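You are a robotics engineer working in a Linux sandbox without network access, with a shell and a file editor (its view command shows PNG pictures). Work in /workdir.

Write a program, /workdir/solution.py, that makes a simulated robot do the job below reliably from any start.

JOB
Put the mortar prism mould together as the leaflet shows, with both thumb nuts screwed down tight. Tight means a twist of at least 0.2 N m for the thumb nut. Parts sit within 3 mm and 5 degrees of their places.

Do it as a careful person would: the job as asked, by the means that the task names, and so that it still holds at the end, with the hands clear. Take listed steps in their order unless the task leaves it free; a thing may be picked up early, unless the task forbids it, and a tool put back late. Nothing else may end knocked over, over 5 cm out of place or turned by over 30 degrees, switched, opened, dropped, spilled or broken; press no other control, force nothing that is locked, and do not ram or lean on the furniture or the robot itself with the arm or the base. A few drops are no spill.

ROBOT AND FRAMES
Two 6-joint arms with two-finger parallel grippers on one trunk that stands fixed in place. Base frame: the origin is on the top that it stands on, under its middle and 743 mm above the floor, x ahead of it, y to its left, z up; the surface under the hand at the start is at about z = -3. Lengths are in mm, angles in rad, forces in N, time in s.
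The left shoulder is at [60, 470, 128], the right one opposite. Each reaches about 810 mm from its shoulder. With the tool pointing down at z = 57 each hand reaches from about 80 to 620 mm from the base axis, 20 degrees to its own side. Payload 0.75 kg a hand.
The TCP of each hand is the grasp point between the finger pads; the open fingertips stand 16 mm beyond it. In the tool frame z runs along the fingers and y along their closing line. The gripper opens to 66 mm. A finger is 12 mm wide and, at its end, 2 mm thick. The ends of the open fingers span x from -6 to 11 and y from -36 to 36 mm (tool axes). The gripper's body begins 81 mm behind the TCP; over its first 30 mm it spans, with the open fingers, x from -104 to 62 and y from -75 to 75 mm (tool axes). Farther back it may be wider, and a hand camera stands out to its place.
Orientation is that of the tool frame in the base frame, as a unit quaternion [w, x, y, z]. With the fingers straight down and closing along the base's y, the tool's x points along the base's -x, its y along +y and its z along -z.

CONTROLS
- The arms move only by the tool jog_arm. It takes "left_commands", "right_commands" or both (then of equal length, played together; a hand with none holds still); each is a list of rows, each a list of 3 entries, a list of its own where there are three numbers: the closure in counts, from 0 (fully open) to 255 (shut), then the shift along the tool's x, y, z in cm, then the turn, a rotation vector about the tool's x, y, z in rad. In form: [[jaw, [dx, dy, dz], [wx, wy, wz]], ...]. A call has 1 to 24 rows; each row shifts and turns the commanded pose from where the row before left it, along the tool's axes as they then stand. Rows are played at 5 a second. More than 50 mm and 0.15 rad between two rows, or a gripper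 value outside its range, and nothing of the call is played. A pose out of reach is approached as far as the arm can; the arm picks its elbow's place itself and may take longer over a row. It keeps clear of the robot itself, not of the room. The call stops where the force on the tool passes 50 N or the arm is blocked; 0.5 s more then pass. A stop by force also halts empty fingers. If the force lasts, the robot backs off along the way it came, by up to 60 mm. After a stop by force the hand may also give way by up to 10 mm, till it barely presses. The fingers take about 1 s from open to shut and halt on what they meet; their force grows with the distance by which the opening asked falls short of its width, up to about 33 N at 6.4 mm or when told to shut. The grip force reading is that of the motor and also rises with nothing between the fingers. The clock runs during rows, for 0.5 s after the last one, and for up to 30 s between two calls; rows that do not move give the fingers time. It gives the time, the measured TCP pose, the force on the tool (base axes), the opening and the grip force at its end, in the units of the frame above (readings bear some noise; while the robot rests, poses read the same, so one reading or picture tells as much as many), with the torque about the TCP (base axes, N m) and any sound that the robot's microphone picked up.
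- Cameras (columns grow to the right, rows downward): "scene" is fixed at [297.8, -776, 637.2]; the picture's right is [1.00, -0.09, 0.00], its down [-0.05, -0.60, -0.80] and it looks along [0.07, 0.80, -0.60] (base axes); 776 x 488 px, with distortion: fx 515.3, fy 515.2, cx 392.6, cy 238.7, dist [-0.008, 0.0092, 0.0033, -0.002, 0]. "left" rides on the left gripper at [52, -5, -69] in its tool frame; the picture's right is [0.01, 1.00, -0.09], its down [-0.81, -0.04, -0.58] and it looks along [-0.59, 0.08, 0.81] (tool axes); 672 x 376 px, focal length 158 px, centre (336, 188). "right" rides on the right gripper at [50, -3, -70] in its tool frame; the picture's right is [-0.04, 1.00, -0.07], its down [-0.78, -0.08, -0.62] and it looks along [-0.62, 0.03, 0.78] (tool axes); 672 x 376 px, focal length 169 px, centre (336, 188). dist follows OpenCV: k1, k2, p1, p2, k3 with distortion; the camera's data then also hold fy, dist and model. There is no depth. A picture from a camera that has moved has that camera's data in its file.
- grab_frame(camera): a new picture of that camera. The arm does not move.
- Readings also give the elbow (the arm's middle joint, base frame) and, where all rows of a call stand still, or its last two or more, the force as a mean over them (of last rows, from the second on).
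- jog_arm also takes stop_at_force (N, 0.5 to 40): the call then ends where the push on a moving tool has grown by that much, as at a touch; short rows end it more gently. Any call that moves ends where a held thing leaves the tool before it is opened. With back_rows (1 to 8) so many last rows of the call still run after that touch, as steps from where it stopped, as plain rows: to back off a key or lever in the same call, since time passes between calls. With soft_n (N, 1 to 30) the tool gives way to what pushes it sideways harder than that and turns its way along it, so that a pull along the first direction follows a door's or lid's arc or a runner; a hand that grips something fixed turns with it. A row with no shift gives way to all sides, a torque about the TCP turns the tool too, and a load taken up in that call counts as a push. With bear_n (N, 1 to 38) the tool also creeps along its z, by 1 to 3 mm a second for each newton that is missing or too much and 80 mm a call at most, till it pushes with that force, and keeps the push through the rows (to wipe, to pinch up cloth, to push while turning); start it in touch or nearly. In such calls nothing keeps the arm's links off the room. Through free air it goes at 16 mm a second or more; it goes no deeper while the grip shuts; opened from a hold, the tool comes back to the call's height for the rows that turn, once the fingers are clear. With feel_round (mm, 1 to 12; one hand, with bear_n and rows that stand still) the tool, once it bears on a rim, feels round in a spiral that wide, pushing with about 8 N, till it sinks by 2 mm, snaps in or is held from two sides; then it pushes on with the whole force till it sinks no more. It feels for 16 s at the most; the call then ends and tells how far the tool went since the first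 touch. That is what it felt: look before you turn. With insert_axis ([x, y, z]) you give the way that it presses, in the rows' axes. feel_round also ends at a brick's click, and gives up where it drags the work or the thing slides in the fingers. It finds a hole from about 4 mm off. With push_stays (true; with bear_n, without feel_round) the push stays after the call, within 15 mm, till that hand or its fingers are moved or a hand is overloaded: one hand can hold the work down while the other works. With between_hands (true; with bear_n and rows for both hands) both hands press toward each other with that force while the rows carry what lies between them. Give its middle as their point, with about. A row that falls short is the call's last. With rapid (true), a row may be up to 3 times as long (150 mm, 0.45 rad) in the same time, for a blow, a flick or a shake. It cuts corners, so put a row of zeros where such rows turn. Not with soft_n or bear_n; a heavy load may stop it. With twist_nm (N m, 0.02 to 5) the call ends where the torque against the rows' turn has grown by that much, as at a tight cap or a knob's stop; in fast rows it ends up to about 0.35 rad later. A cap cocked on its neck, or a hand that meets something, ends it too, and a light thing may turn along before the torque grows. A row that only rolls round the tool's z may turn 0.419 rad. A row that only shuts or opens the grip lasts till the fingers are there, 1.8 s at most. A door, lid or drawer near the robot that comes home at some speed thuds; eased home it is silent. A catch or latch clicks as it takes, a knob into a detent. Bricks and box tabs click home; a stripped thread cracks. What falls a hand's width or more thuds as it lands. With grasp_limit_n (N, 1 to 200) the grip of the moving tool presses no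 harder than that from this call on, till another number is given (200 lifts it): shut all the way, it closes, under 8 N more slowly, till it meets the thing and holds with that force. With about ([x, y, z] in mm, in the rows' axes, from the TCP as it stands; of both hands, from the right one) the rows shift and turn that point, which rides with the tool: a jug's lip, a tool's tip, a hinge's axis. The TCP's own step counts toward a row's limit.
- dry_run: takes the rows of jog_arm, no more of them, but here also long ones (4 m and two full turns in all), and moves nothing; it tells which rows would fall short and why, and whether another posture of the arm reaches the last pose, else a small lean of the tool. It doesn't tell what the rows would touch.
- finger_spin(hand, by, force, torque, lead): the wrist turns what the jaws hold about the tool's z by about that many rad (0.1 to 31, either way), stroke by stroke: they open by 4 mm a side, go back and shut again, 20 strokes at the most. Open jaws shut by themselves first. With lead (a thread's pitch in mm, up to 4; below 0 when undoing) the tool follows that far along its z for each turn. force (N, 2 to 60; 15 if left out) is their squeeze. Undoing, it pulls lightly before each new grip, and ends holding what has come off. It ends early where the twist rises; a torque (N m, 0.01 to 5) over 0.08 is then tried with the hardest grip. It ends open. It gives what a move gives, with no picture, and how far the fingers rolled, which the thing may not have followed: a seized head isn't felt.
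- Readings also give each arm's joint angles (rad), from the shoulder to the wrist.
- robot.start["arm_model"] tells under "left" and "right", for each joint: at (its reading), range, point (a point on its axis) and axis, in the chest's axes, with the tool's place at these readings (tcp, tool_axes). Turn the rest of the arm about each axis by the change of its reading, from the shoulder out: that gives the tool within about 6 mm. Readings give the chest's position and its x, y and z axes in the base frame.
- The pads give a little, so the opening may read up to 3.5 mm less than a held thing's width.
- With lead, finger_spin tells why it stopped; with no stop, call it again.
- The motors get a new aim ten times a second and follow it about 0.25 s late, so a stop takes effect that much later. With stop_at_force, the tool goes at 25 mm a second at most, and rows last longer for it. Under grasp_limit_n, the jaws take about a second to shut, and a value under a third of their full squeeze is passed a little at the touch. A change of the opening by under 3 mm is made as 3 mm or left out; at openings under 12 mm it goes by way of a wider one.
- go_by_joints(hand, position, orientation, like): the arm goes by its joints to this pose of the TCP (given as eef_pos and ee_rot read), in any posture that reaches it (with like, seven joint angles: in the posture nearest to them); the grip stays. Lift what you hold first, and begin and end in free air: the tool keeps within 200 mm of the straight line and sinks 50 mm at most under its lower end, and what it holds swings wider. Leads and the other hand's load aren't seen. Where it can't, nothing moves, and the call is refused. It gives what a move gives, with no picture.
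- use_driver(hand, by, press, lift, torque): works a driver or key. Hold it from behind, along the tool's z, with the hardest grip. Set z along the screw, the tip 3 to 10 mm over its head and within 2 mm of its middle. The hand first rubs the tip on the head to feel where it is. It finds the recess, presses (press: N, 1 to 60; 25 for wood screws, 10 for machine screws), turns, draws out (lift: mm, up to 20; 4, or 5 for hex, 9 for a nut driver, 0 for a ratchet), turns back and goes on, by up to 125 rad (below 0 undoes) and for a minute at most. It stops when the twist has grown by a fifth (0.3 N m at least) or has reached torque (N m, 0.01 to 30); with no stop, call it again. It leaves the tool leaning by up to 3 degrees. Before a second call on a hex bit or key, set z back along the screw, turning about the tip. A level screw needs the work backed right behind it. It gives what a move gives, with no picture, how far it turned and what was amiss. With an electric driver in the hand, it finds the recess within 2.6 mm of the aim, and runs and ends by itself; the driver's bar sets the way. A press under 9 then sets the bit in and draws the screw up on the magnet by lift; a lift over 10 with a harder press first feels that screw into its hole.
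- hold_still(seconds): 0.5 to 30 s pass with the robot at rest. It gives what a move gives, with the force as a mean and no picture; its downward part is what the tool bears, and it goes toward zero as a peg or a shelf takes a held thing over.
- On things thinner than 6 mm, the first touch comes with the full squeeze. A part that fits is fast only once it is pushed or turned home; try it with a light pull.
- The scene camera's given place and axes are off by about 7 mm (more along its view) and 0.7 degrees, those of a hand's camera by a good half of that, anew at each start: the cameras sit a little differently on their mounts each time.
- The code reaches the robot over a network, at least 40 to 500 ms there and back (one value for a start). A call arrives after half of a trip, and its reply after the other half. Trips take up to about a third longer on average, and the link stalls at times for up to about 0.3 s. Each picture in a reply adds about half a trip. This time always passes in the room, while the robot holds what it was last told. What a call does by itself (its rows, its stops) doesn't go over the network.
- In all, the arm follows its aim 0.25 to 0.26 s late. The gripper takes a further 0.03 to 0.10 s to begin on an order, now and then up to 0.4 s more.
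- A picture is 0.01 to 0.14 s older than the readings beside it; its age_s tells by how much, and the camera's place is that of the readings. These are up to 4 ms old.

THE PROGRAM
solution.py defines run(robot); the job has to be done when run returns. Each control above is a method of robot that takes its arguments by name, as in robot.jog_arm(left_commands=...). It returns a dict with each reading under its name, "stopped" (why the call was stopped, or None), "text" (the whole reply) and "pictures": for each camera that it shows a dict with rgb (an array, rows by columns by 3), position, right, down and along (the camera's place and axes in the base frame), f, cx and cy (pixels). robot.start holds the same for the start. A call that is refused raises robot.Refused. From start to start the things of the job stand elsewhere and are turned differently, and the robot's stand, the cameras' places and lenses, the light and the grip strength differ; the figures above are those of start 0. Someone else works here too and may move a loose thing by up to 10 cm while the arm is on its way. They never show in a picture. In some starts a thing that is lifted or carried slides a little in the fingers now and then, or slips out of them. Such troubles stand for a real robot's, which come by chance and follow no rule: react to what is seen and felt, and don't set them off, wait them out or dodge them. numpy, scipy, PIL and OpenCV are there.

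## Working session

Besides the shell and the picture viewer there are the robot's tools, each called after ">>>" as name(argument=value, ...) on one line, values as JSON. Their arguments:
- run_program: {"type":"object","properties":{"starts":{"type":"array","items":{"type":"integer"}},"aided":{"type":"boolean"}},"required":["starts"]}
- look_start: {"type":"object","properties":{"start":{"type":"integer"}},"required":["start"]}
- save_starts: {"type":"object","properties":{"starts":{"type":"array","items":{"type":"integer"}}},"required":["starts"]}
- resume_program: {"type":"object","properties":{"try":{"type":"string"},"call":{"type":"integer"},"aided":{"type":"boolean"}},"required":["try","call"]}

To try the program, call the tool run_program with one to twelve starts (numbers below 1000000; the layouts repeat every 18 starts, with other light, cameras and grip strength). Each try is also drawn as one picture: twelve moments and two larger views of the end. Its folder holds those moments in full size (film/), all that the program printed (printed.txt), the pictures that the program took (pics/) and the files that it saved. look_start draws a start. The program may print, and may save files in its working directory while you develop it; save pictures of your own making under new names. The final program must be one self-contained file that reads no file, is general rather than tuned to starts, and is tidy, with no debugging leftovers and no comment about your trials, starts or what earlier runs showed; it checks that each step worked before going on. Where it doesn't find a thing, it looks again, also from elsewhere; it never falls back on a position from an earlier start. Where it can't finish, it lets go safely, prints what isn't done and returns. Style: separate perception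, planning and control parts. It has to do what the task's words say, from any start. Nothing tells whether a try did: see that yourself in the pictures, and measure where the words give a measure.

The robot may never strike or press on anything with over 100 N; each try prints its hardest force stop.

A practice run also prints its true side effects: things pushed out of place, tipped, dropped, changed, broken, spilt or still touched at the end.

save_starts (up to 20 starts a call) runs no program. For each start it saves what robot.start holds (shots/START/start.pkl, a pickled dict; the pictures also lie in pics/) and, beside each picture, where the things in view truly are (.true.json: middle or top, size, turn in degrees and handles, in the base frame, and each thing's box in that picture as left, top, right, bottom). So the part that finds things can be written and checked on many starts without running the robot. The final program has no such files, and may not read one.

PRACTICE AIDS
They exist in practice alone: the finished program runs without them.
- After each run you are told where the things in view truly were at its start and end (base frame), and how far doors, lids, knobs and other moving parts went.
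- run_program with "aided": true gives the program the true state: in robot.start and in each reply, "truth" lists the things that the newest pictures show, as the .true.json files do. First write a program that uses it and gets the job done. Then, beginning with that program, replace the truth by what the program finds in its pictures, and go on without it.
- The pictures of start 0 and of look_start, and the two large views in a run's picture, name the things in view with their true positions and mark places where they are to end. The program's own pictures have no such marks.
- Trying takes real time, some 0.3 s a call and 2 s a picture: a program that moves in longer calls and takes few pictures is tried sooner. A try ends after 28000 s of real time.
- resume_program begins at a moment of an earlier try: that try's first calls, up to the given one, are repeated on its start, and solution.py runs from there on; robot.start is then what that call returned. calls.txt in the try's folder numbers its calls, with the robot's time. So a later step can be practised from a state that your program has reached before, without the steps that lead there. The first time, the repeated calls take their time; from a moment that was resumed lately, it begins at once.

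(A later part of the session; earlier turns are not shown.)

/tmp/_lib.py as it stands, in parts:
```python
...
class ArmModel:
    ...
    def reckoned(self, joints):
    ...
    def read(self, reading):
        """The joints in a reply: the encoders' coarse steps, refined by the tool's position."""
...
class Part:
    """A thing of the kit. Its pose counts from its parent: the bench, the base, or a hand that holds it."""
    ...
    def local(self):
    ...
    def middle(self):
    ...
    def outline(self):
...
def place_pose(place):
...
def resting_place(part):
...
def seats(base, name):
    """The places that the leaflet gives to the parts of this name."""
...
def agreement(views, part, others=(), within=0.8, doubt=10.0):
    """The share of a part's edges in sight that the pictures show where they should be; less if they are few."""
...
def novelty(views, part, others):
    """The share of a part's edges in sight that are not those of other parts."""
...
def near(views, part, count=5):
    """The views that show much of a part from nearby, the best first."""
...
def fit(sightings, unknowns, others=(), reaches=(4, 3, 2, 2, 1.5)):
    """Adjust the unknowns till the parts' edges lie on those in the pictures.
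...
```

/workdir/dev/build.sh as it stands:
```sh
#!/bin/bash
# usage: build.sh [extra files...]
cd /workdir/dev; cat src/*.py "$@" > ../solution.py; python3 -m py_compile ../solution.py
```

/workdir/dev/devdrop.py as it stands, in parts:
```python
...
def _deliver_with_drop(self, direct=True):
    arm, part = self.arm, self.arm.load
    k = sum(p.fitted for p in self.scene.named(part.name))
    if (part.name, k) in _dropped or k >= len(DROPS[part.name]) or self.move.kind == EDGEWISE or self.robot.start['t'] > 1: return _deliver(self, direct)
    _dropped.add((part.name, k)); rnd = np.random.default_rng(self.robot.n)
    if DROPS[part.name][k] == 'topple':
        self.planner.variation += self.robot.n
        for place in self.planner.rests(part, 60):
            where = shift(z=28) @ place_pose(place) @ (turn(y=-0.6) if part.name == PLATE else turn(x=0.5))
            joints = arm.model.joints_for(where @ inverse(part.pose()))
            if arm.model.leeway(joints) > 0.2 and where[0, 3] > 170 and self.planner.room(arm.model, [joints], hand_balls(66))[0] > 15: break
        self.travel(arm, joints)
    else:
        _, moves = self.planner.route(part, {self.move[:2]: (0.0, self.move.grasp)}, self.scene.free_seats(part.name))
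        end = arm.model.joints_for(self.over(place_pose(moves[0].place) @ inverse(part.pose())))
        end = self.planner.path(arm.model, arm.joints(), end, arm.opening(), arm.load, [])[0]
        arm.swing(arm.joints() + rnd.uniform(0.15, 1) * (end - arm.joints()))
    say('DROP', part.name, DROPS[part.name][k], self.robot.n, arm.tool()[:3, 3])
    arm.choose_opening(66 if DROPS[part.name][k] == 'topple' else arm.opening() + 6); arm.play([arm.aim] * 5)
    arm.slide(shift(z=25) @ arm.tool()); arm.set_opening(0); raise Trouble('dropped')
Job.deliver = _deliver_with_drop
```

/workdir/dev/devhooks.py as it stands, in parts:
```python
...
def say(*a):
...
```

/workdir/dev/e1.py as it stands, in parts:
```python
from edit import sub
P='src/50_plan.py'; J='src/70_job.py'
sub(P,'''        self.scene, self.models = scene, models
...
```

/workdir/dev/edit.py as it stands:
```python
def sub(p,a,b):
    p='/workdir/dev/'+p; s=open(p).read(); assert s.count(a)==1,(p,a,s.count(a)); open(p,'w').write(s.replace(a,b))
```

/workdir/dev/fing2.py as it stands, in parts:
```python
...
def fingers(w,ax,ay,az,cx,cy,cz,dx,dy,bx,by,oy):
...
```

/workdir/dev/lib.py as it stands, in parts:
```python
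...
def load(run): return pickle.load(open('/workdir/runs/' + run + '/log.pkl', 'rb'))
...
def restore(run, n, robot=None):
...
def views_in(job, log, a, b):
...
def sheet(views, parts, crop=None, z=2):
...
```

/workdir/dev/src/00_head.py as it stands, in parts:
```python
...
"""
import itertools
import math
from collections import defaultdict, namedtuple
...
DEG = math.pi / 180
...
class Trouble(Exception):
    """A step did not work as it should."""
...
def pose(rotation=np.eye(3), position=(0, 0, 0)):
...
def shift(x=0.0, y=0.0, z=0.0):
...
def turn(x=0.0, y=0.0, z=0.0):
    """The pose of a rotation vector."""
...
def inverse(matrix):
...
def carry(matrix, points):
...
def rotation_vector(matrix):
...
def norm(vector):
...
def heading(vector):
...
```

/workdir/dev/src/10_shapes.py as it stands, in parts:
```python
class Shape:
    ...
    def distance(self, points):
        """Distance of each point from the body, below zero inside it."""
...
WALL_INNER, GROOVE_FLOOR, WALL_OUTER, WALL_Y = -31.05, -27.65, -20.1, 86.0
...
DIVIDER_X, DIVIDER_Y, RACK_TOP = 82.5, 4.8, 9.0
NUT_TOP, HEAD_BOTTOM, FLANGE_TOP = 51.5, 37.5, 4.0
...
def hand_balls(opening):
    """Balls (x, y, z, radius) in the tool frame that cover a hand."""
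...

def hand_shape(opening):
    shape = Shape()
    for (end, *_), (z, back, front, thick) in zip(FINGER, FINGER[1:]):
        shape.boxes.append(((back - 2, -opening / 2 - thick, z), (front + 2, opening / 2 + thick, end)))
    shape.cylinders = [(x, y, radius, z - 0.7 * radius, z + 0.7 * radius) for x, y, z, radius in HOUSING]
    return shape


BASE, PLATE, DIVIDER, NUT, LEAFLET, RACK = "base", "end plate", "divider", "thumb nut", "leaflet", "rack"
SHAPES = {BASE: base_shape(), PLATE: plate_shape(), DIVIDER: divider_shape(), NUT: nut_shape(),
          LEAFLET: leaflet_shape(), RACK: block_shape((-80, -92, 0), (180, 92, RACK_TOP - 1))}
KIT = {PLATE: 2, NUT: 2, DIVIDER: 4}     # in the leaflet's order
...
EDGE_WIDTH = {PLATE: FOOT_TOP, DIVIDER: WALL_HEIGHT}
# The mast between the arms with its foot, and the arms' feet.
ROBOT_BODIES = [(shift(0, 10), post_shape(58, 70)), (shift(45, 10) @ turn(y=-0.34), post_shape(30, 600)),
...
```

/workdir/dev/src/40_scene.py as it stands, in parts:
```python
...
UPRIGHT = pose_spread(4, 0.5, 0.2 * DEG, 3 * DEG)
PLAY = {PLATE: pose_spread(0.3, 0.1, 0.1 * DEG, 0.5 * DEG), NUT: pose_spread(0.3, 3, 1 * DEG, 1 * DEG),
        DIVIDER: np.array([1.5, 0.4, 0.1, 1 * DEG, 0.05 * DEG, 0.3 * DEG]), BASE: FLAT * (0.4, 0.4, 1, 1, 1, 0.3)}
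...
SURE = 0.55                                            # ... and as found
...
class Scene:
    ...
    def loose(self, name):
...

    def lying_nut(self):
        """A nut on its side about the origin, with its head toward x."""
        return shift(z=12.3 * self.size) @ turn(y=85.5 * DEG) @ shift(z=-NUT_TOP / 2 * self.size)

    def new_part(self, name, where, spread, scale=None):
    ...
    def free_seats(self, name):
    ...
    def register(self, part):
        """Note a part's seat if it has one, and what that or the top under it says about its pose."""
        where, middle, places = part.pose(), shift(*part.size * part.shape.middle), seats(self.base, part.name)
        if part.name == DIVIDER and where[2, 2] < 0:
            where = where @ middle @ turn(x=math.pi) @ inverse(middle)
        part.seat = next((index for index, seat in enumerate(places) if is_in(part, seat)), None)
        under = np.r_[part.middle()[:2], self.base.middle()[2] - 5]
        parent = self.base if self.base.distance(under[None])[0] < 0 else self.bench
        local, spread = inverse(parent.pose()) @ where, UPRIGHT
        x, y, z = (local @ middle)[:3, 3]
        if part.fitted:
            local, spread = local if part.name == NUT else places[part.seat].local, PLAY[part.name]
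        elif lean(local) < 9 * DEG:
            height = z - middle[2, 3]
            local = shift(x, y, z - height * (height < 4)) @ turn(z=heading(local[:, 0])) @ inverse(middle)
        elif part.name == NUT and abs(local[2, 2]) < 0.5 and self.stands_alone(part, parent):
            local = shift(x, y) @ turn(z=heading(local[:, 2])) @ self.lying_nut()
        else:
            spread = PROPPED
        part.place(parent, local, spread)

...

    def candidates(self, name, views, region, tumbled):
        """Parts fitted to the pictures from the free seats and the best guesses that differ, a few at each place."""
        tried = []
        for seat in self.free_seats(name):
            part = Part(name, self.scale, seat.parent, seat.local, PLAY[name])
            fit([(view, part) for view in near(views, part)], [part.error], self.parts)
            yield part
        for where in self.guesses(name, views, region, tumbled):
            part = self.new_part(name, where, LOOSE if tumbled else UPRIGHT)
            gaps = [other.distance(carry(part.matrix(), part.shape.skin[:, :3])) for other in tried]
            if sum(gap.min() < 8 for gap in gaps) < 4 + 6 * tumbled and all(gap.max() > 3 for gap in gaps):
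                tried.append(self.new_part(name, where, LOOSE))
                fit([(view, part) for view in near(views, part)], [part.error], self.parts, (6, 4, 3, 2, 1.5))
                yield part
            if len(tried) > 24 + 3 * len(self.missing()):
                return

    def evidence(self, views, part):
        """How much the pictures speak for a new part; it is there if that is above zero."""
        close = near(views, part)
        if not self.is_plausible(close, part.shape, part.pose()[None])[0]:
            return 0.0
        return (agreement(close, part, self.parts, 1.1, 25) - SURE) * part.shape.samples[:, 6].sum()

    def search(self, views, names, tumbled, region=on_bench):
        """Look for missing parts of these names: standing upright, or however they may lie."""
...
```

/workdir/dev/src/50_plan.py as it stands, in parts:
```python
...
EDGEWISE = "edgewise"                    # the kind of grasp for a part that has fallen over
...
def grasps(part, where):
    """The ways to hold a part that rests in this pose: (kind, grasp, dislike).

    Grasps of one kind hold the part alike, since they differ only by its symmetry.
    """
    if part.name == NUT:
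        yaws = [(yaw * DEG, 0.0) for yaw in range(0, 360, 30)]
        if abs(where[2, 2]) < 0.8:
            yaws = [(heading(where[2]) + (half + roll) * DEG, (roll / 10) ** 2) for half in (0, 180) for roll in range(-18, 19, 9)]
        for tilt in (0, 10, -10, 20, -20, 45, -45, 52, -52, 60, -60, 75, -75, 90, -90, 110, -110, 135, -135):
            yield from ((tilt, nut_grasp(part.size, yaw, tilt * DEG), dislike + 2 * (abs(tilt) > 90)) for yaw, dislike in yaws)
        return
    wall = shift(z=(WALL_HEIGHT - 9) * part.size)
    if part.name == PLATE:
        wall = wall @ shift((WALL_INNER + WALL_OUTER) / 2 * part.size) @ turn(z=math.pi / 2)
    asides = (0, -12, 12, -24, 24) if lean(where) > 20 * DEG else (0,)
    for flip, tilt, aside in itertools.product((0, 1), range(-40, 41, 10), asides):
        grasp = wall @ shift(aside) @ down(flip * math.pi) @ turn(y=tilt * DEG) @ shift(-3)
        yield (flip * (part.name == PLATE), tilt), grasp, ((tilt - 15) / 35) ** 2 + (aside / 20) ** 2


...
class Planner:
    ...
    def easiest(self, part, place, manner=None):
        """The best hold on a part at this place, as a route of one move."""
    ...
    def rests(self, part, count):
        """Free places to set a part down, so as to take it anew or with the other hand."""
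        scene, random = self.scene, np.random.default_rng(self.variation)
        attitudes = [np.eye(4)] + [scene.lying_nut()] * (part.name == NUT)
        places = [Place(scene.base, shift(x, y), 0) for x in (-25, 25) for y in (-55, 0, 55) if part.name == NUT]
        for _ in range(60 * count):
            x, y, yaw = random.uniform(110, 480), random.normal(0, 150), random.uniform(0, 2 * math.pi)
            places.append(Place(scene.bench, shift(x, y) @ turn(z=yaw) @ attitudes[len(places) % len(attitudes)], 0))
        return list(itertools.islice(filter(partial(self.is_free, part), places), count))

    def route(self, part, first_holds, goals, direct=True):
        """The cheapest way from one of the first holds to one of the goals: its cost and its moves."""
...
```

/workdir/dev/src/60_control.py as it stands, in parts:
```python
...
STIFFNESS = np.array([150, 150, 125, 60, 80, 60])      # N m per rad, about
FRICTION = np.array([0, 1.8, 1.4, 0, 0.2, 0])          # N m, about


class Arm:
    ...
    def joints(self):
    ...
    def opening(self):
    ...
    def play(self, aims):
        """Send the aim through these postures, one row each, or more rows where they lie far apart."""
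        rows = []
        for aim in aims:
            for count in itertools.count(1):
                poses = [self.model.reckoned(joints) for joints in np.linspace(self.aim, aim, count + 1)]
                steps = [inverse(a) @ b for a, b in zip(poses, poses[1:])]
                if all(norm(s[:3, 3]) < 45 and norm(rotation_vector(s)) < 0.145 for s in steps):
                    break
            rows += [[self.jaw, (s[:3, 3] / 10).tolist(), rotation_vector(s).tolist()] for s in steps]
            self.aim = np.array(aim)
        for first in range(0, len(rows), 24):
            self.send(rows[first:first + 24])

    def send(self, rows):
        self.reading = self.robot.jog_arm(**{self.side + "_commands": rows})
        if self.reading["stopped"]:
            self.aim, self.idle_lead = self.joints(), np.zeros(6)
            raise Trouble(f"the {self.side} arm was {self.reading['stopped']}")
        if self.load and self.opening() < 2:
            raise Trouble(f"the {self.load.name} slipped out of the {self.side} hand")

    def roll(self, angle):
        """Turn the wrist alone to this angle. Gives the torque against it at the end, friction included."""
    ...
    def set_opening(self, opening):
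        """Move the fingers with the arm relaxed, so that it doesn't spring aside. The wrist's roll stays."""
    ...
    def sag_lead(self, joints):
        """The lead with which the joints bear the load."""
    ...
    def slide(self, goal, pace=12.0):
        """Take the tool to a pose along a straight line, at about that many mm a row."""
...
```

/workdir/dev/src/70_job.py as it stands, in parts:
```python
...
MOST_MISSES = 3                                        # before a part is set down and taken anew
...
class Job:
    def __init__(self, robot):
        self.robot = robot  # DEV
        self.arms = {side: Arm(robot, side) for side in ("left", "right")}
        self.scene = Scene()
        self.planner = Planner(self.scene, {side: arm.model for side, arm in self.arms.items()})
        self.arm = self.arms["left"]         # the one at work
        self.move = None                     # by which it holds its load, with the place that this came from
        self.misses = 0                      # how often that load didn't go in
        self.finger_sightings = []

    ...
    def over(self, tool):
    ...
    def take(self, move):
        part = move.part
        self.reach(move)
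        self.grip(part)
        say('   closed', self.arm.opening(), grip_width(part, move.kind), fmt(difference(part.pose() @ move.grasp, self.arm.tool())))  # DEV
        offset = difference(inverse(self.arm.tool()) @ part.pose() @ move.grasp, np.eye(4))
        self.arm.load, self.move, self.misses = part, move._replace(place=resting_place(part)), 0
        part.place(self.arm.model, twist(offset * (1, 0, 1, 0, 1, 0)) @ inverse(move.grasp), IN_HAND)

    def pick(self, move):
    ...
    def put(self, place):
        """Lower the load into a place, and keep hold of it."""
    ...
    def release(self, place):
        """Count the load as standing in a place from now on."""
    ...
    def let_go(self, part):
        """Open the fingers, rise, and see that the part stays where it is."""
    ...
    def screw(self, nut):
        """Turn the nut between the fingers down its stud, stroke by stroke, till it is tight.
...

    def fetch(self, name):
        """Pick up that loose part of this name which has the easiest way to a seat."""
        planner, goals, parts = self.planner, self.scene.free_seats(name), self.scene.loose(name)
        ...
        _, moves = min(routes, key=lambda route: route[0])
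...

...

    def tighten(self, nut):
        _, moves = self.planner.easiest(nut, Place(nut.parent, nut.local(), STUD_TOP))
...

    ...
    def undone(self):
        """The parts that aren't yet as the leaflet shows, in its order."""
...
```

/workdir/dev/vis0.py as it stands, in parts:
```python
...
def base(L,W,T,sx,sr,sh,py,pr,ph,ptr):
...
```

View /tmp/a.png

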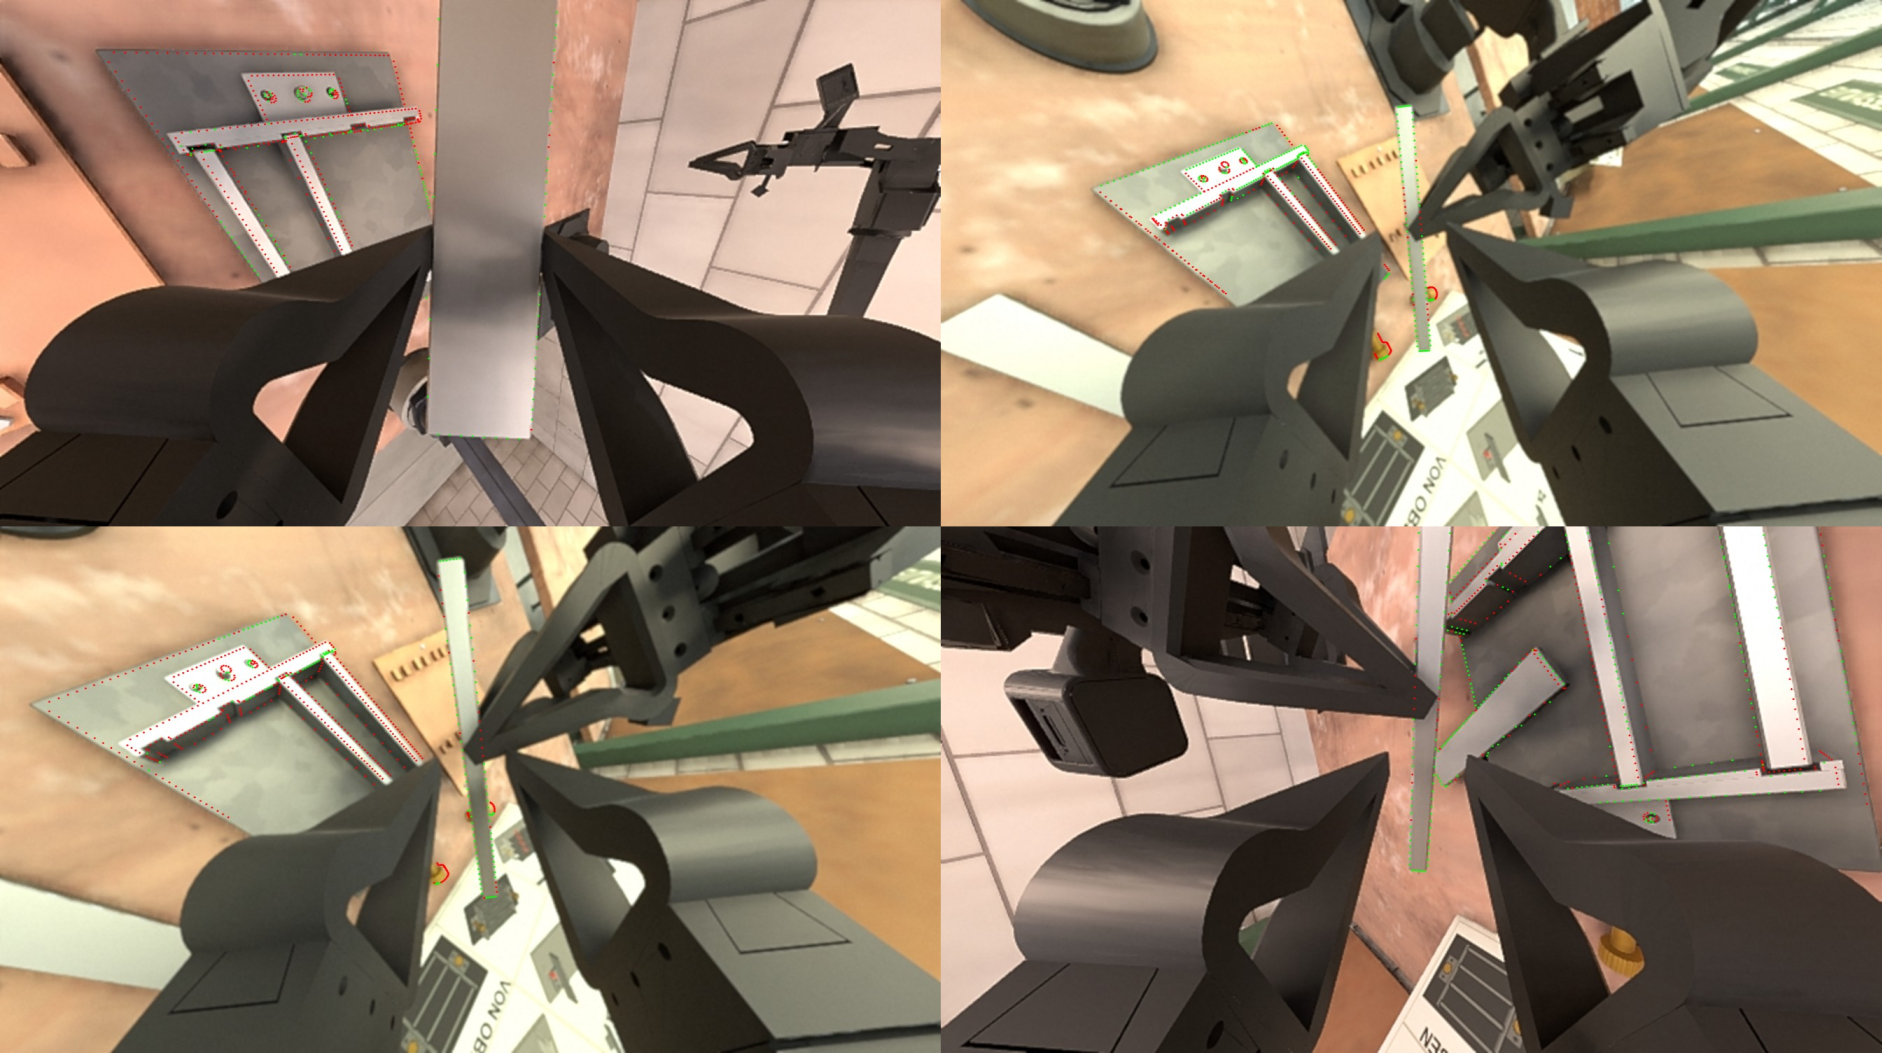

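```bash
cd /workdir/dev; cat > /tmp/ed.py <<'EOF'
from edit import sub
S,P,J,V,C='src/10_shapes.py','src/50_plan.py','src/70_job.py','src/40_scene.py','src/60_control.py'
sub(S,'((back - 2, -opening / 2 - thick, z), (front + 2, opening / 2 + thick, end))','((back - 8, -opening / 2 - thick, z), (front + 8, opening / 2 + thick, end))')
sub(S,'''def hand_shape(opening):
''','''def hand_shape(opening):
    """A hand, with some room to spare before and behind its fingers."""
''')
sub(P,'(0, -12, 12, -24, 24)','(0, -16, 16, -26, 26)')
sub(C,'''            self.send(rows[first:first + 24])
''','''            self.send(rows[first:first + 24])
        if (np.abs(self.aim - self.joints() - self.sag_lead(self.aim)) > MOST_LEAD).any():
            self.give_in()
''')
sub(C,'''        if self.load and self.opening() < 2:
            raise Trouble(f"the {self.load.name} slipped out of the {self.side} hand")
''','''        if "out of reach" in self.reading["text"]:
            self.give_in()
        if self.load and self.opening() < 2:
            raise Trouble(f"the {self.load.name} slipped out of the {self.side} hand")

    def give_in(self):
        """Put the aim where the arm is. Rows can't be trusted with that, since they only shift the aim."""
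        self.aim, self.idle_lead = self.joints(), np.zeros(6)
        tool = self.model.reckoned(self.aim)
        orientation = np.roll(Rotation.from_matrix(tool[:3, :3]).as_quat(), 1)
        with contextlib.suppress(self.robot.Refused):
            self.reading = self.robot.go_by_joints(hand=self.side, position=tool[:3, 3].tolist(), orientation=orientation.tolist(),
                                                   like=list(self.reading[self.side + "_joint angles"]))
            say('   gave in', ((self.aim - self.joints()) * 1e3).round())  # DEV
        raise Trouble(f"the {self.side} arm doesn't follow its aim")
''')
sub(C,'''FRICTION = np.array([0, 1.8, 1.4, 0, 0.2, 0])          # N m, about
''','''FRICTION = np.array([0, 1.8, 1.4, 0, 0.2, 0])          # N m, about
MOST_LEAD = np.array([0.085, 0.11, 0.11, 0.2, 0.15, 0.2])
''')
sub('src/00_head.py','import itertools\n','import contextlib\nimport itertools\n')
# lying parts
sub(V,'''    def lying_nut(self):
        """A nut on its side about the origin, with its head toward x."""
        return shift(z=12.3 * self.size) @ turn(y=85.5 * DEG) @ shift(z=-NUT_TOP / 2 * self.size)
''','''    def lying(self, name):
        """A part on its side over the origin, with its top toward x."""
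        height, slope, spin = LYING[name]
        return shift(z=height * self.size) @ turn(y=slope * DEG) @ turn(z=spin * DEG) @ shift(*-self.size * SHAPES[name].middle)

    def ground(self, part):
        """What is under a part's middle: the base or the bench."""
        under = np.r_[part.middle()[:2], self.base.middle()[2] - 5]
        return self.base if self.base.distance(under[None])[0] < 0 else self.bench

    def laid_flat(self, part):
        """The pose on its ground in which a part would lie if nothing propped it up."""
        back = inverse(self.ground(part).pose())
        return shift(*carry(back, part.middle())[:2]) @ turn(z=heading((back @ part.pose())[:, 2])) @ self.lying(part.name)
''')
sub(S,'''# The mast between''','''# A part on its side: the height of its middle, its lean and its turn about its own axis in degrees.
LYING = {PLATE: (WALL_OUTER - WALL_INNER, 90, 180), DIVIDER: (DIVIDER_Y, 90, 90), NUT: (12.3, 85.5, 0)}
# The mast between''')
sub(V,'''        under = np.r_[part.middle()[:2], self.base.middle()[2] - 5]
        parent = self.base if self.base.distance(under[None])[0] < 0 else self.bench
        local, spread''','''        parent = self.ground(part)
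        local, spread''')
sub(V,'''            local = shift(x, y) @ turn(z=heading(local[:, 2])) @ self.lying_nut()''','''            local = self.laid_flat(part)''')
sub(P,'scene.lying_nut()','scene.lying(NUT)')
sub(V,'''                fit([(view, part) for view in near(views, part)], [part.error], self.parts, (6, 4, 3, 2, 1.5))
                yield part
''','''                yield self.fitted_to(views, part)
                if name != NUT and abs(part.pose()[2, 2]) < 0.5:
                    yield self.fitted_to(views, self.new_part(name, self.ground(part).pose() @ self.laid_flat(part), UPRIGHT))
''')
sub(V,'''            part = Part(name, self.scale, seat.parent, seat.local, PLAY[name])
            fit([(view, part) for view in near(views, part)], [part.error], self.parts)
            yield part
''','''            yield self.fitted_to(views, Part(name, self.scale, seat.parent, seat.local, PLAY[name]))
''')
sub(V,'''    def candidates(self, name''','''    def fitted_to(self, views, part):
        fit([(view, part) for view in near(views, part)], [part.error], self.parts, (6, 4, 3, 2, 1.5))
        return part

    def candidates(self, name''')
s=open(J).read()
a=s.index('    def fetch(self'); b=s.index('    def tighten(self')
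s=s[:a]+'''    def first_move(self, part, goals):
        """The cheapest way to begin with a part, if need be by standing it up: its cost and moves."""
        planner, place = self.planner, resting_place(part)
        holds = planner.holds(part, place)
        if part.name != NUT and not holds:
            return planner.easiest(part, place, EDGEWISE)
        return planner.route(part, holds, goals) if goals else planner.easiest(part, place)

    def fetch(self, name):
        """Pick up that loose part of this name which has the easiest way to a seat, or else what blocks the seats."""
        scene = self.scene
        routes = [self.first_move(part, scene.free_seats(name)) for part in scene.loose(name)]
        if not any(moves for _, moves in routes):
            routes += [self.first_move(part, []) for other in KIT for part in scene.loose(other)
                       if scene.base.distance(part.outline()).min() < 3]
        _, moves = min(routes, key=lambda route: route[0])
        if not moves:
            scene.parts = [part for part in scene.parts if part not in scene.loose(name)]
            raise Trouble(f"no hand can bring the {name} to its place")
        say('ROUTE', name, self.robot.n, moves[0].part.middle(), [(m.side, m.kind, place_pose(m.place)[:3, 3].round()) for m in moves])  # DEV
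        self.pick(moves[0])

    def deliver(self, direct=True):
        """Take the load to its seat or to a stop on the way there; failing that, set it aside."""
        planner, (side, kind, part, grasp, origin) = self.planner, self.move
        slip, holds = part.pose() @ grasp, {(side, kind): (0.0, grasp)}
        direct = (direct and part.name == self.undone()[0] and self.misses < MOST_MISSES
                  and norm(slip[:3, 3]) < 18 and norm(rotation_vector(slip)) < 15 * DEG)
        moves = (planner.route(part, holds, self.scene.free_seats(part.name), direct)[1]
                 or planner.route(part, holds, planner.rests(part, 40))[1])
        if not moves and kind != EDGEWISE:
            raise Trouble(f"there is no place for the {part.name}")
        place = moves[0].place if moves else origin
        say('DELIVER', part.name, self.robot.n, [(m.side, m.kind, place_pose(m.place)[:3, 3].round()) for m in moves])  # DEV
        self.put(place)
        self.release(place)
        if part.name == NUT and part.fitted:
            self.screw(part)
        self.let_go(part)

'''+s[b:]
open(J,'w').write(s)
sub(J,'''        self.move = None                     # by which it holds its load, with the place that this came from
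''','''        self.move = None                     # by which it holds its load
''')
sub(J,'''        self.arm.load, self.move, self.misses = part, move._replace(place=resting_place(part)), 0
''','''        self.arm.load, self.misses = part, 0
''')
sub('devdrop.py','''arm.slide(shift(z=25) @ arm.tool()); arm.set_opening(0); raise Trouble('dropped')''','''arm.slide(self.over(arm.tool())); arm.load = None; self.scene.parts.remove(part); arm.set_opening(0); arm.give_in()''')
sub('devdrop.py','self.planner.rests(part, 60)','self.planner.rests(part, 400)')
sub('devdrop.py','''turn(y=-0.6) if''','''turn(y=-0.7) if''')
sub('devdrop.py','''hand_balls(66))[0] > 15''','''hand_balls(66))[0] > 3''')
sub('devdrop.py','''shift(z=28) @''','''shift(z=35) @''')
EOF
PYTHONPATH=. python3 /tmp/ed.py
cat > t9.py <<'EOF'
exec(open('lib.py').read())
note=lambda *a:0
run,n,a,b=sys.argv[1],*map(int,sys.argv[2:5])
st,log=load(run); job=restore(run,n); views=views_in(job,log,a,b); print([v.n for v in views])
about=np.array(eval(sys.argv[5]),float)
job.scene.parts=[p for p in job.scene.parts if p.name==BASE or p.fitted or norm((p.middle()-about)[:2])>30]
job.search(views,about,220); sheet(views[-4:],job.scene.parts)
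EOF
python3 t9.py 025_start38 856 840 856 441,-62,0 | grep -v "review.* [0-3] "
```

```text
[848, 852, 854, 856]
     review base None [272.02  31.94   4.47] 0.86 [0.1 -0.3 0.0 | 0.01 0.01 0.00]
     review thumb nut None [484.1  185.33   4.86] 0.69 [0.1 -0.4 0.3 | -0.10 0.04 0.45]
     review thumb nut None [477.79  53.85   1.83] 0.85 [-0.2 -0.1 -0.2 | 0.00 0.00 -0.47]
     review divider None [300.24 -52.85   7.68] 0.79 [0.0 0.2 0.0 | -0.07 0.10 0.01]
   search False ['divider'] 12 [('d', 0.29, [251.0, -77.0, 10.0]), ('d', 0.27, [209.0, -83.0, 10.0]), ('d', 0.22, [435.0, -65.0, 9.0])]
   search True ['divider'] 37 [('d', 0.81, [441.0, -62.0, 2.0]), ('d', 0.78, [441.0, -63.0, 5.0]), ('d', 0.78, [441.0, -63.0, -5.0])]
     new divider [441.47 -62.3    2.14] lean 108 novelty 0.99 0.79
     review base None [272.04  31.92   4.51] 0.86 [0.1 -0.1 0.1 | 0.00 -0.02 -0.03]
     review thumb nut None [483.91 185.01   5.26] 0.68 [-0.2 -0.3 0.4 | -0.20 0.09 0.32]
     review thumb nut None [477.91  54.11   1.88] 0.85 [0.1 0.3 -0.1 | 0.00 0.02 0.24]
     review divider None [300.25 -52.7    7.66] 0.79 [-0.0 -0.2 -0.0 | 0.07 0.09 -0.02]
     review divider None [441.74 -63.87  -4.66] 0.82 [0.3 -1.6 -6.8 | -5.93 -2.00 -0.48]
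```

```bash
cd /workdir/dev; cat > /tmp/ed.py <<'EOF'
from edit import sub
V='src/40_scene.py'
sub(V,'''        return (agreement(close, part, self.parts, 1.1, 25) - SURE) * part''','''        propped = part.name != NUT and part.error.spread[3] > 2 * DEG
        return (agreement(close, part, self.parts, 1.1, 25) - SURE - 0.07 * propped) * part''')
EOF
PYTHONPATH=. python3 /tmp/ed.py; python3 t9.py 025_start38 856 840 856 441,-62,0 | grep -E "new|search"; ./build.sh devhooks.py devrun.py devdrop.py
```

```text
   search False ['divider'] 12 [('d', 0.29, [251.0, -77.0, 10.0]), ('d', 0.27, [209.0, -83.0, 10.0]), ('d', 0.22, [435.0, -65.0, 9.0])]
   search True ['divider'] 37 [('d', 0.78, [441.0, -63.0, -5.0]), ('d', 0.78, [441.0, -63.0, -5.0]), ('d', 0.78, [441.0, -63.0, -5.0])]
     new divider [441.11 -62.88  -5.14] lean 90 novelty 0.98 0.71
```

>>> run_program(starts=[41,44,45,47], aided=true)

```text
start 41: the program ran to its end; ended at 1196 s after 881 calls; force stops 0; side effects: none; picture: runs/026_start41/film.png
truly, at the start (base frame, mm): mould base middle [243.0, -6.0, 11.0], turned 85.0 degrees; end plate middle [392.0, -238.0, 15.0], turned -17.0 degrees; end plate middle [150.0, -265.0, 15.0], turned -21.0 degrees; mould divider middle [327.0, 367.0, 25.0], turned -5.0 degrees; mould divider middle [323.0, 319.0, 25.0], turned -5.0 degrees; mould divider middle [319.0, 271.0, 25.0], turned -5.0 degrees; mould divider middle [315.0, 223.0, 25.0], turned -5.0 degrees; thumb nut middle [423.0, 28.0, 8.0], turned 95.0 degrees; thumb nut middle [546.0, 419.0, 7.0], turned -149.0 degrees; leaflet middle [592.0, -122.0, 123.0], turned -98.0 degrees
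truly, at the end (base frame, mm): mould base middle [243.0, -6.0, 11.0], turned 85.0 degrees; end plate middle [253.0, 102.0, 30.0], turned 85.0 degrees; end plate middle [233.0, -113.0, 30.0], turned -96.0 degrees; mould divider middle [321.0, -12.0, 30.0], turned 85.0 degrees; mould divider middle [164.0, 1.0, 30.0], turned -95.0 degrees; mould divider middle [310.0, 171.0, -1.0], turned -2.0 degrees; mould divider middle [217.0, -3.0, 30.0], turned -95.0 degrees; thumb nut middle [414.0, 28.0, 7.0], turned 177.0 degrees; thumb nut middle [546.0, 419.0, 7.0], turned -149.0 degrees
Trouble: the right arm doesn't follow its aim.
Trouble: the right arm doesn't follow its aim.
Trouble: the left arm doesn't follow its aim.
Trouble: the left arm doesn't follow its aim.
Trouble: the left arm doesn't follow its aim.
Trouble: the fingers don't get down to the divider.
Trouble: the fingers don't get down to the divider.
Trouble: the fingers don't get down to the divider.
Trouble: the fingers don't get down to the divider.
Trouble: the fingers don't get down to the divider.
Trouble: the fingers don't get down to the divider.
Trouble: the fingers don't get down to the divider.
Trouble: the fingers don't get down to the divider.
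Trouble: the fingers don't get down to the divider.
Trouble: the fingers don't get down to the divider.
END False ['divider']

start 44: the program ran to its end; ended at 1553 s after 990 calls; force stops 0; side effects: none; picture: runs/026_start44/film.png
truly, at the start (base frame, mm): mould base middle [310.0, -62.0, 9.0], turned -37.0 degrees; end plate middle [335.0, -291.0, 13.0], turned -86.0 degrees; end plate middle [352.0, -382.0, 13.0], turned -50.0 degrees; mould divider middle [306.0, 283.0, 21.0], turned 0.0 degrees; mould divider middle [311.0, 236.0, 21.0], turned 0.0 degrees; mould divider middle [311.0, 190.0, 21.0], turned 0.0 degrees; mould divider middle [311.0, 145.0, 21.0], turned 0.0 degrees; thumb nut middle [494.0, 130.0, 9.0], turned -46.0 degrees; thumb nut middle [383.0, 337.0, 5.0], turned 8.0 degrees; leaflet middle [663.0, -16.0, 123.0], turned -83.0 degrees
truly, at the end (base frame, mm): mould base middle [310.0, -62.0, 9.0], turned -37.0 degrees; end plate middle [391.0, -124.0, 26.0], turned -36.0 degrees; end plate middle [228.0, -1.0, 26.0], turned 143.0 degrees; mould divider middle [266.0, -123.0, 26.0], turned -37.0 degrees; mould divider middle [294.0, -82.0, 26.0], turned 143.0 degrees; mould divider middle [353.0, -3.0, 26.0], turned 143.0 degrees; mould divider middle [324.0, -42.0, 26.0], turned 143.0 degrees; thumb nut middle [494.0, 130.0, 9.0], turned -46.0 degrees; thumb nut middle [382.0, 344.0, 5.0], turned 90.0 degrees
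Trouble: the right arm doesn't follow its aim.
Trouble: the right arm doesn't follow its aim.
Trouble: the left arm doesn't follow its aim.
Trouble: the right arm doesn't follow its aim.
Trouble: the right arm doesn't follow its aim.
Trouble: the left arm doesn't follow its aim.
Trouble: the left arm doesn't follow its aim.
Trouble: the fingers don't get down to the divider.
Trouble: the divider isn't where it was.
Trouble: the divider isn't where it was.
Trouble: the divider isn't where it was.
Trouble: the divider isn't where it was.
Trouble: the divider isn't where it was.
END True []

start 45: the program ran to its end; ended at 2070 s after 1312 calls; force stops 0; side effects: none; picture: runs/026_start45/film.png
truly, at the start (base frame, mm): mould base middle [314.0, -98.0, 11.0], turned 85.0 degrees; end plate middle [261.0, -304.0, 16.0], turned 97.0 degrees; end plate middle [268.0, -402.0, 16.0], turned -86.0 degrees; mould divider middle [224.0, 273.0, 25.0], turned 2.0 degrees; mould divider middle [232.0, 225.0, 25.0], turned 2.0 degrees; mould divider middle [228.0, 174.0, 25.0], turned 2.0 degrees; mould divider middle [230.0, 125.0, 25.0], turned 2.0 degrees; thumb nut middle [401.0, 84.0, 8.0], turned 8.0 degrees; thumb nut middle [179.0, 305.0, 12.0], turned 66.0 degrees; leaflet middle [630.0, 33.0, 124.0], turned -87.0 degrees
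truly, at the end (base frame, mm): mould base middle [314.0, -98.0, 11.0], turned 85.0 degrees; end plate middle [304.0, -208.0, 31.0], turned -96.0 degrees; end plate middle [323.0, 12.0, 31.0], turned 84.0 degrees; mould divider middle [287.0, -96.0, 31.0], turned -95.0 degrees; mould divider middle [233.0, -90.0, 31.0], turned -95.0 degrees; mould divider middle [393.0, -107.0, 31.0], turned 85.0 degrees; mould divider middle [340.0, -101.0, 31.0], turned 85.0 degrees; thumb nut middle [401.0, 84.0, 8.0], turned 8.0 degrees; thumb nut middle [179.0, 305.0, 12.0], turned 66.0 degrees
Trouble: a part isn't to be found.
Trouble: a part isn't to be found.
Trouble: the right arm doesn't follow its aim.
Trouble: the right arm doesn't follow its aim.
Trouble: the left arm doesn't follow its aim.
Trouble: the divider doesn't go into its place.
Trouble: the left arm doesn't follow its aim.
Trouble: the divider doesn't go into its place.
Trouble: the left arm doesn't follow its aim.
Trouble: the fingers don't get down to the divider.
END True []

start 47: the program ran to its end; ended at 2329 s after 1497 calls; force stops 0; side effects: none; picture: runs/026_start47/film.png
truly, at the start (base frame, mm): mould base middle [163.0, -27.0, 9.0], turned -92.0 degrees; end plate middle [207.0, -253.0, 12.0], turned -113.0 degrees; end plate middle [362.0, -289.0, 12.0], turned -59.0 degrees; mould divider middle [190.0, 293.0, 21.0], turned 1.0 degrees; mould divider middle [191.0, 249.0, 21.0], turned 1.0 degrees; mould divider middle [192.0, 205.0, 21.0], turned 1.0 degrees; mould divider middle [193.0, 161.0, 21.0], turned 1.0 degrees; thumb nut middle [272.0, 357.0, 5.0], turned 63.0 degrees; thumb nut middle [365.0, 229.0, 10.0], turned 1.0 degrees; leaflet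 middle [573.0, -26.0, 124.0], turned -83.0 degrees
truly, at the end (base frame, mm): mould base middle [163.0, -27.0, 9.0], turned -92.0 degrees; end plate middle [159.0, -125.0, 26.0], turned -93.0 degrees; end plate middle [167.0, 71.0, 26.0], turned 88.0 degrees; mould divider middle [187.0, -29.0, 26.0], turned 88.0 degrees; mould divider middle [139.0, -26.0, 26.0], turned -92.0 degrees; mould divider middle [197.0, 171.0, 16.0], turned 3.0 degrees; mould divider middle [234.0, -31.0, 26.0], turned 88.0 degrees; thumb nut middle [272.0, 357.0, 5.0], turned 63.0 degrees; thumb nut middle [365.0, 229.0, 10.0], turned 1.0 degrees
Trouble: the right arm was stopped in row 6 (right hand): the held thing left the tool; the commanded pose is now the measured one.
Trouble: the right arm doesn't follow its aim.
Trouble: the left arm doesn't follow its aim.
Trouble: the left arm doesn't follow its aim.
Trouble: the divider doesn't go into its place.
Trouble: the divider isn't where it was.
Trouble: the divider doesn't go into its place.
Trouble: the left arm doesn't follow its aim.
Trouble: the fingers don't get down to the divider.
Trouble: the fingers don't get down to the divider.
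Trouble: the left arm doesn't follow its aim.
Trouble: the divider doesn't go into its place.
Trouble: the divider doesn't go into its place.
Trouble: the divider isn't where it was.
Trouble: the fingers don't get down to the divider.
END False ['divider']
```

```bash
cd /workdir/dev; cat > dr.sh <<'EOF'
#!/bin/bash
grep -E "ROUTE|TROUBLE|inserted|   left |END|differs|DROP|MEET|  new |gave in|out of reach" ../runs/$1/out.txt | sed -n '/ROUTE/,$p' | sed -E "s/array\(\[[^]]*\]\)//g; s/(-?[0-9]+)\.[0-9]+([] ,])/\1\2/g; s/novelty.*0\./a/; s/\[[^]]*\|[^]]*\]//g; s/ +/ /g; s/mould //; s/truth differs/T/; s/['(),]//g" | cut -c1-110 | awk '/^ROUTE|^TROUBLE/{printf "\n"} {printf "%s;",$0}' | cut -c1-330; echo
EOF
chmod +x dr.sh; ./dr.sh 026_start41 | head -32; ./dr.sh 026_start44
```

```text
ROUTE end plate 45 [ 138 -260 10 ] [right 0 10 ];DROP end plate topple 67 [ 244 -254 37]; gave in [-0. -1. -0. 2. 1. 0.];
TROUBLE 72 the right arm doesnt follow its aim; T 159 end plate [236 -205 15] 111 0; new end plate [ 238 -216 10] lean 1 a84;
ROUTE end plate 86 [ 239 -217 10 ] [right 1 10 ]; inserted 1.1; left 0 [233 -113 30] -95 0;
ROUTE end plate 134 [ 379 -233 10 ] [right 0 30 ];DROP end plate swing 154 [264 67 105]; gave in [ 0. -11. -9. -2. -0. 0.];
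TROUBLE 159 the right arm doesnt follow its aim; T 173 end plate [266 56 32] -37 90; new end plate [263 56 15] lean 90 a78;
ROUTE end plate 172 [263 56 15 ] [left edgewise ];MEET 194 [-1 0 1 1. 1 0] 0 10 [-26 2 31]; inserted 1.8; left 0 [164 -278 15] -38 0;
ROUTE end plate 240 [ 152 -272 10 ] [right 0 30 ]; inserted 0.4; left 0 [253 102 30] 85 0;
ROUTE divider 298 [323 369 18] [left 0 10 ];DROP divider topple 324 [371 37 65 ]; gave in [ 0. -7. -1. 2. -0. 0.];
TROUBLE 329 the left arm doesnt follow its aim; T 213 divider [390 27 15] 85 0; new divider [387 27 8] lean 0 a72;
ROUTE divider 341 [319 321. 18] [left 0 10 ]; inserted 0.3; left 0 [165 3 30] -95 0;
ROUTE divider 396 [315 272 19] [left 0 10 ];DROP divider swing 422 [318 189 111]; gave in [-0. -6. -1. -0. 0. 0.];
TROUBLE 427 the left arm doesnt follow its aim; T 57 divider [310 171 -1] -2 90; new divider [307 171 -5] lean 90 a75;
ROUTE divider 438 [311 224 18] [left 0 10 ]; inserted -1.3; left 0 [216 -2 30] -95 0;
ROUTE divider 506 [387 28 10 ] [left 0 20 ];DROP divider swing 530 [371 23 94]; gave in [-0. -8. -2. -2. 0. 0.];
TROUBLE 535 the left arm doesnt follow its aim; T 162 divider [374 19 15] 85 0; new divider [372 19 9] lean 0 a72; new thumb nut [412 29 3] lean 90 a88;
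ROUTE divider 547 [372 19 10 ] [left 0 20 ]; not inserted 37.0; inserted 0.4; left 0 [321 -12 30] 85 0;
ROUTE divider 624 [307 173 -3] [left edgewise ];
TROUBLE 636 the fingers dont get down to the divider;
ROUTE divider 653 [307 172 -5] [left edgewise ];
TROUBLE 666 the fingers dont get down to the divider;
ROUTE divider 681 [307 173 -2] [left edgewise ];
TROUBLE 693 the fingers dont get down to the divider;
ROUTE divider 708 [307 172 -5] [left edgewise ];
TROUBLE 722 the fingers dont get down to the divider;
ROUTE divider 737 [307 172. -5] [left edgewise ];
TROUBLE 747 the fingers dont get down to the divider;
ROUTE divider 763 [307 173 -2] [left edgewise ];
TROUBLE 774 the fingers dont get down to the divider;
ROUTE divider 789 [307 172 -5] [left edgewise ];
TROUBLE 798 the fingers dont get down to the divider;
ROUTE divider 813 [307 172 -5] [left edgewise ];

ROUTE end plate 45 [ 339 -374 8] [right 0 10 ];DROP end plate topple 69 [ 468 -395 37 ]; gave in [ 0. -5. -1. 2. 0. 0.];
TROUBLE 74 the right arm doesnt follow its aim; T 166 end plate [487 -346 13] 73 0; new end plate [ 478 -358 7] lean 1 a80;
ROUTE end plate 88 [ 328 -281 8] [right 0 10 ]; inserted 1.9; left 0 [391 -124 26] -37 0;
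ROUTE end plate 144 [ 478 -359 8] [right 1 10 ];DROP end plate swing 165 [ 460 -280 92]; gave in [ 0. -8. -0. 0. -1. 0.];
TROUBLE 170 the right arm doesnt follow its aim; T 161 end plate [469 -264 13] 89 0; new end plate [ 464 -277 8] lean 0 a84;
ROUTE end plate 180 [ 464 -278 8] [right 1 10 ]; inserted 0.1; left 0 [228 -2 26] 143 0;
ROUTE divider 239 [303 283 19] [left 0 20 ];DROP divider topple 263 [207 339 53]; gave in [-0. -5. -0. 0. 1. 0.];
TROUBLE 268 the left arm doesnt follow its aim; T 174 divider [174 345 -2] -99 90; new divider [171 347 -4] lean 90 a77;
ROUTE divider 278 [171 347 -3] [left edgewise ];MEET 299 [-1 0 1 0 0 0] 0 20 [28 0. 29]; gave in [ 6. -1. -3. -7. -0. 2.];
TROUBLE 317 the right arm doesnt follow its aim; T 249 divider [298 -36 190] 63 43;MEET 328 [-1 0 1 0 1 0] 0 20 [28 0. 29]; gave in [12. -1. -2. -5. 3. 0.];
TROUBLE 348 the right arm doesnt follow its aim; T 221 divider [241 33 196] 71 48;MEET 359 [-0 0 0 -0 1 2] 0 20 [28 0. 29]; inserted -5.7; left 0 [218 -292 13] -146 0;
ROUTE divider 405 [ 213 -293 8] [right 0 20 ]; inserted -0.7; left 0 [265 -123 26] -37 0;
ROUTE divider 461 [308 237 19] [left 0 20 ];DROP divider swing 484 [306 238 105]; gave in [ 0. -6. -1. 0. 1. 0.];
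TROUBLE 489 the left arm doesnt follow its aim; T 25 divider [303 216 17] 1 90; new divider [302 216 18] lean 107 a85;
ROUTE divider 500 [308 144 17] [left 0 20 ]; inserted -0.5; left 0 [324 -42 26] 143 0;
ROUTE divider 555 [308 191 19] [left 0 20 ];DROP divider swing 579 [322 6 102]; gave in [ 0. -8. -2. 0. 2. -2.];
TROUBLE 584 the left arm doesnt follow its aim; T 81 divider [332 37 31] -159 78; new divider [328 37 28] lean 103 a77;
ROUTE divider 594 [302 216. 13] [left edgewise ];MEET 614 [-0 0 1 -0 1 -0. ] 0 20 [-28 0. 29];
TROUBLE 630 the fingers dont get down to the divider; T 169 divider [216 1 149] -7 45;MEET 643 [-0 0 1 -0 1 -0] 0 30 [-28 0. 29]; inserted 1.8; left 0 [297 -418 13] -118 0;
ROUTE divider 684 [329 37 28] [left edgewise ];
TROUBLE 692 the divider isnt where it was;
ROUTE divider 707 [328 36 28 ] [left edgewise ];
TROUBLE 713 the divider isnt where it was;
ROUTE divider 729 [328 36 28 ] [left edgewise ];
TROUBLE 731 the divider isnt where it was;
ROUTE divider 742 [328 36 28] [left edgewise ];
TROUBLE 748 the divider isnt where it was;
ROUTE divider 764 [328 36 28] [left edgewise ];
TROUBLE 770 the divider isnt where it was;
ROUTE divider 785 [328 36 28] [left edgewise ];MEET 809 [-0 0 1 -0 0 1] 0 20 [28 0. 29]; inserted 2.5; left 0 [226 -293 13] 173 0;
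ROUTE divider 861 [ 290 -420 8] [right 0 20 ]; inserted -0.9; left 0 [294 -82 26] 143 0;
ROUTE divider 918 [ 220 -295 8] [right 0 20 ]; inserted -0.3; left 0 [353 -3 26] 143 0;END True [] 990 1552 real 1339;
```

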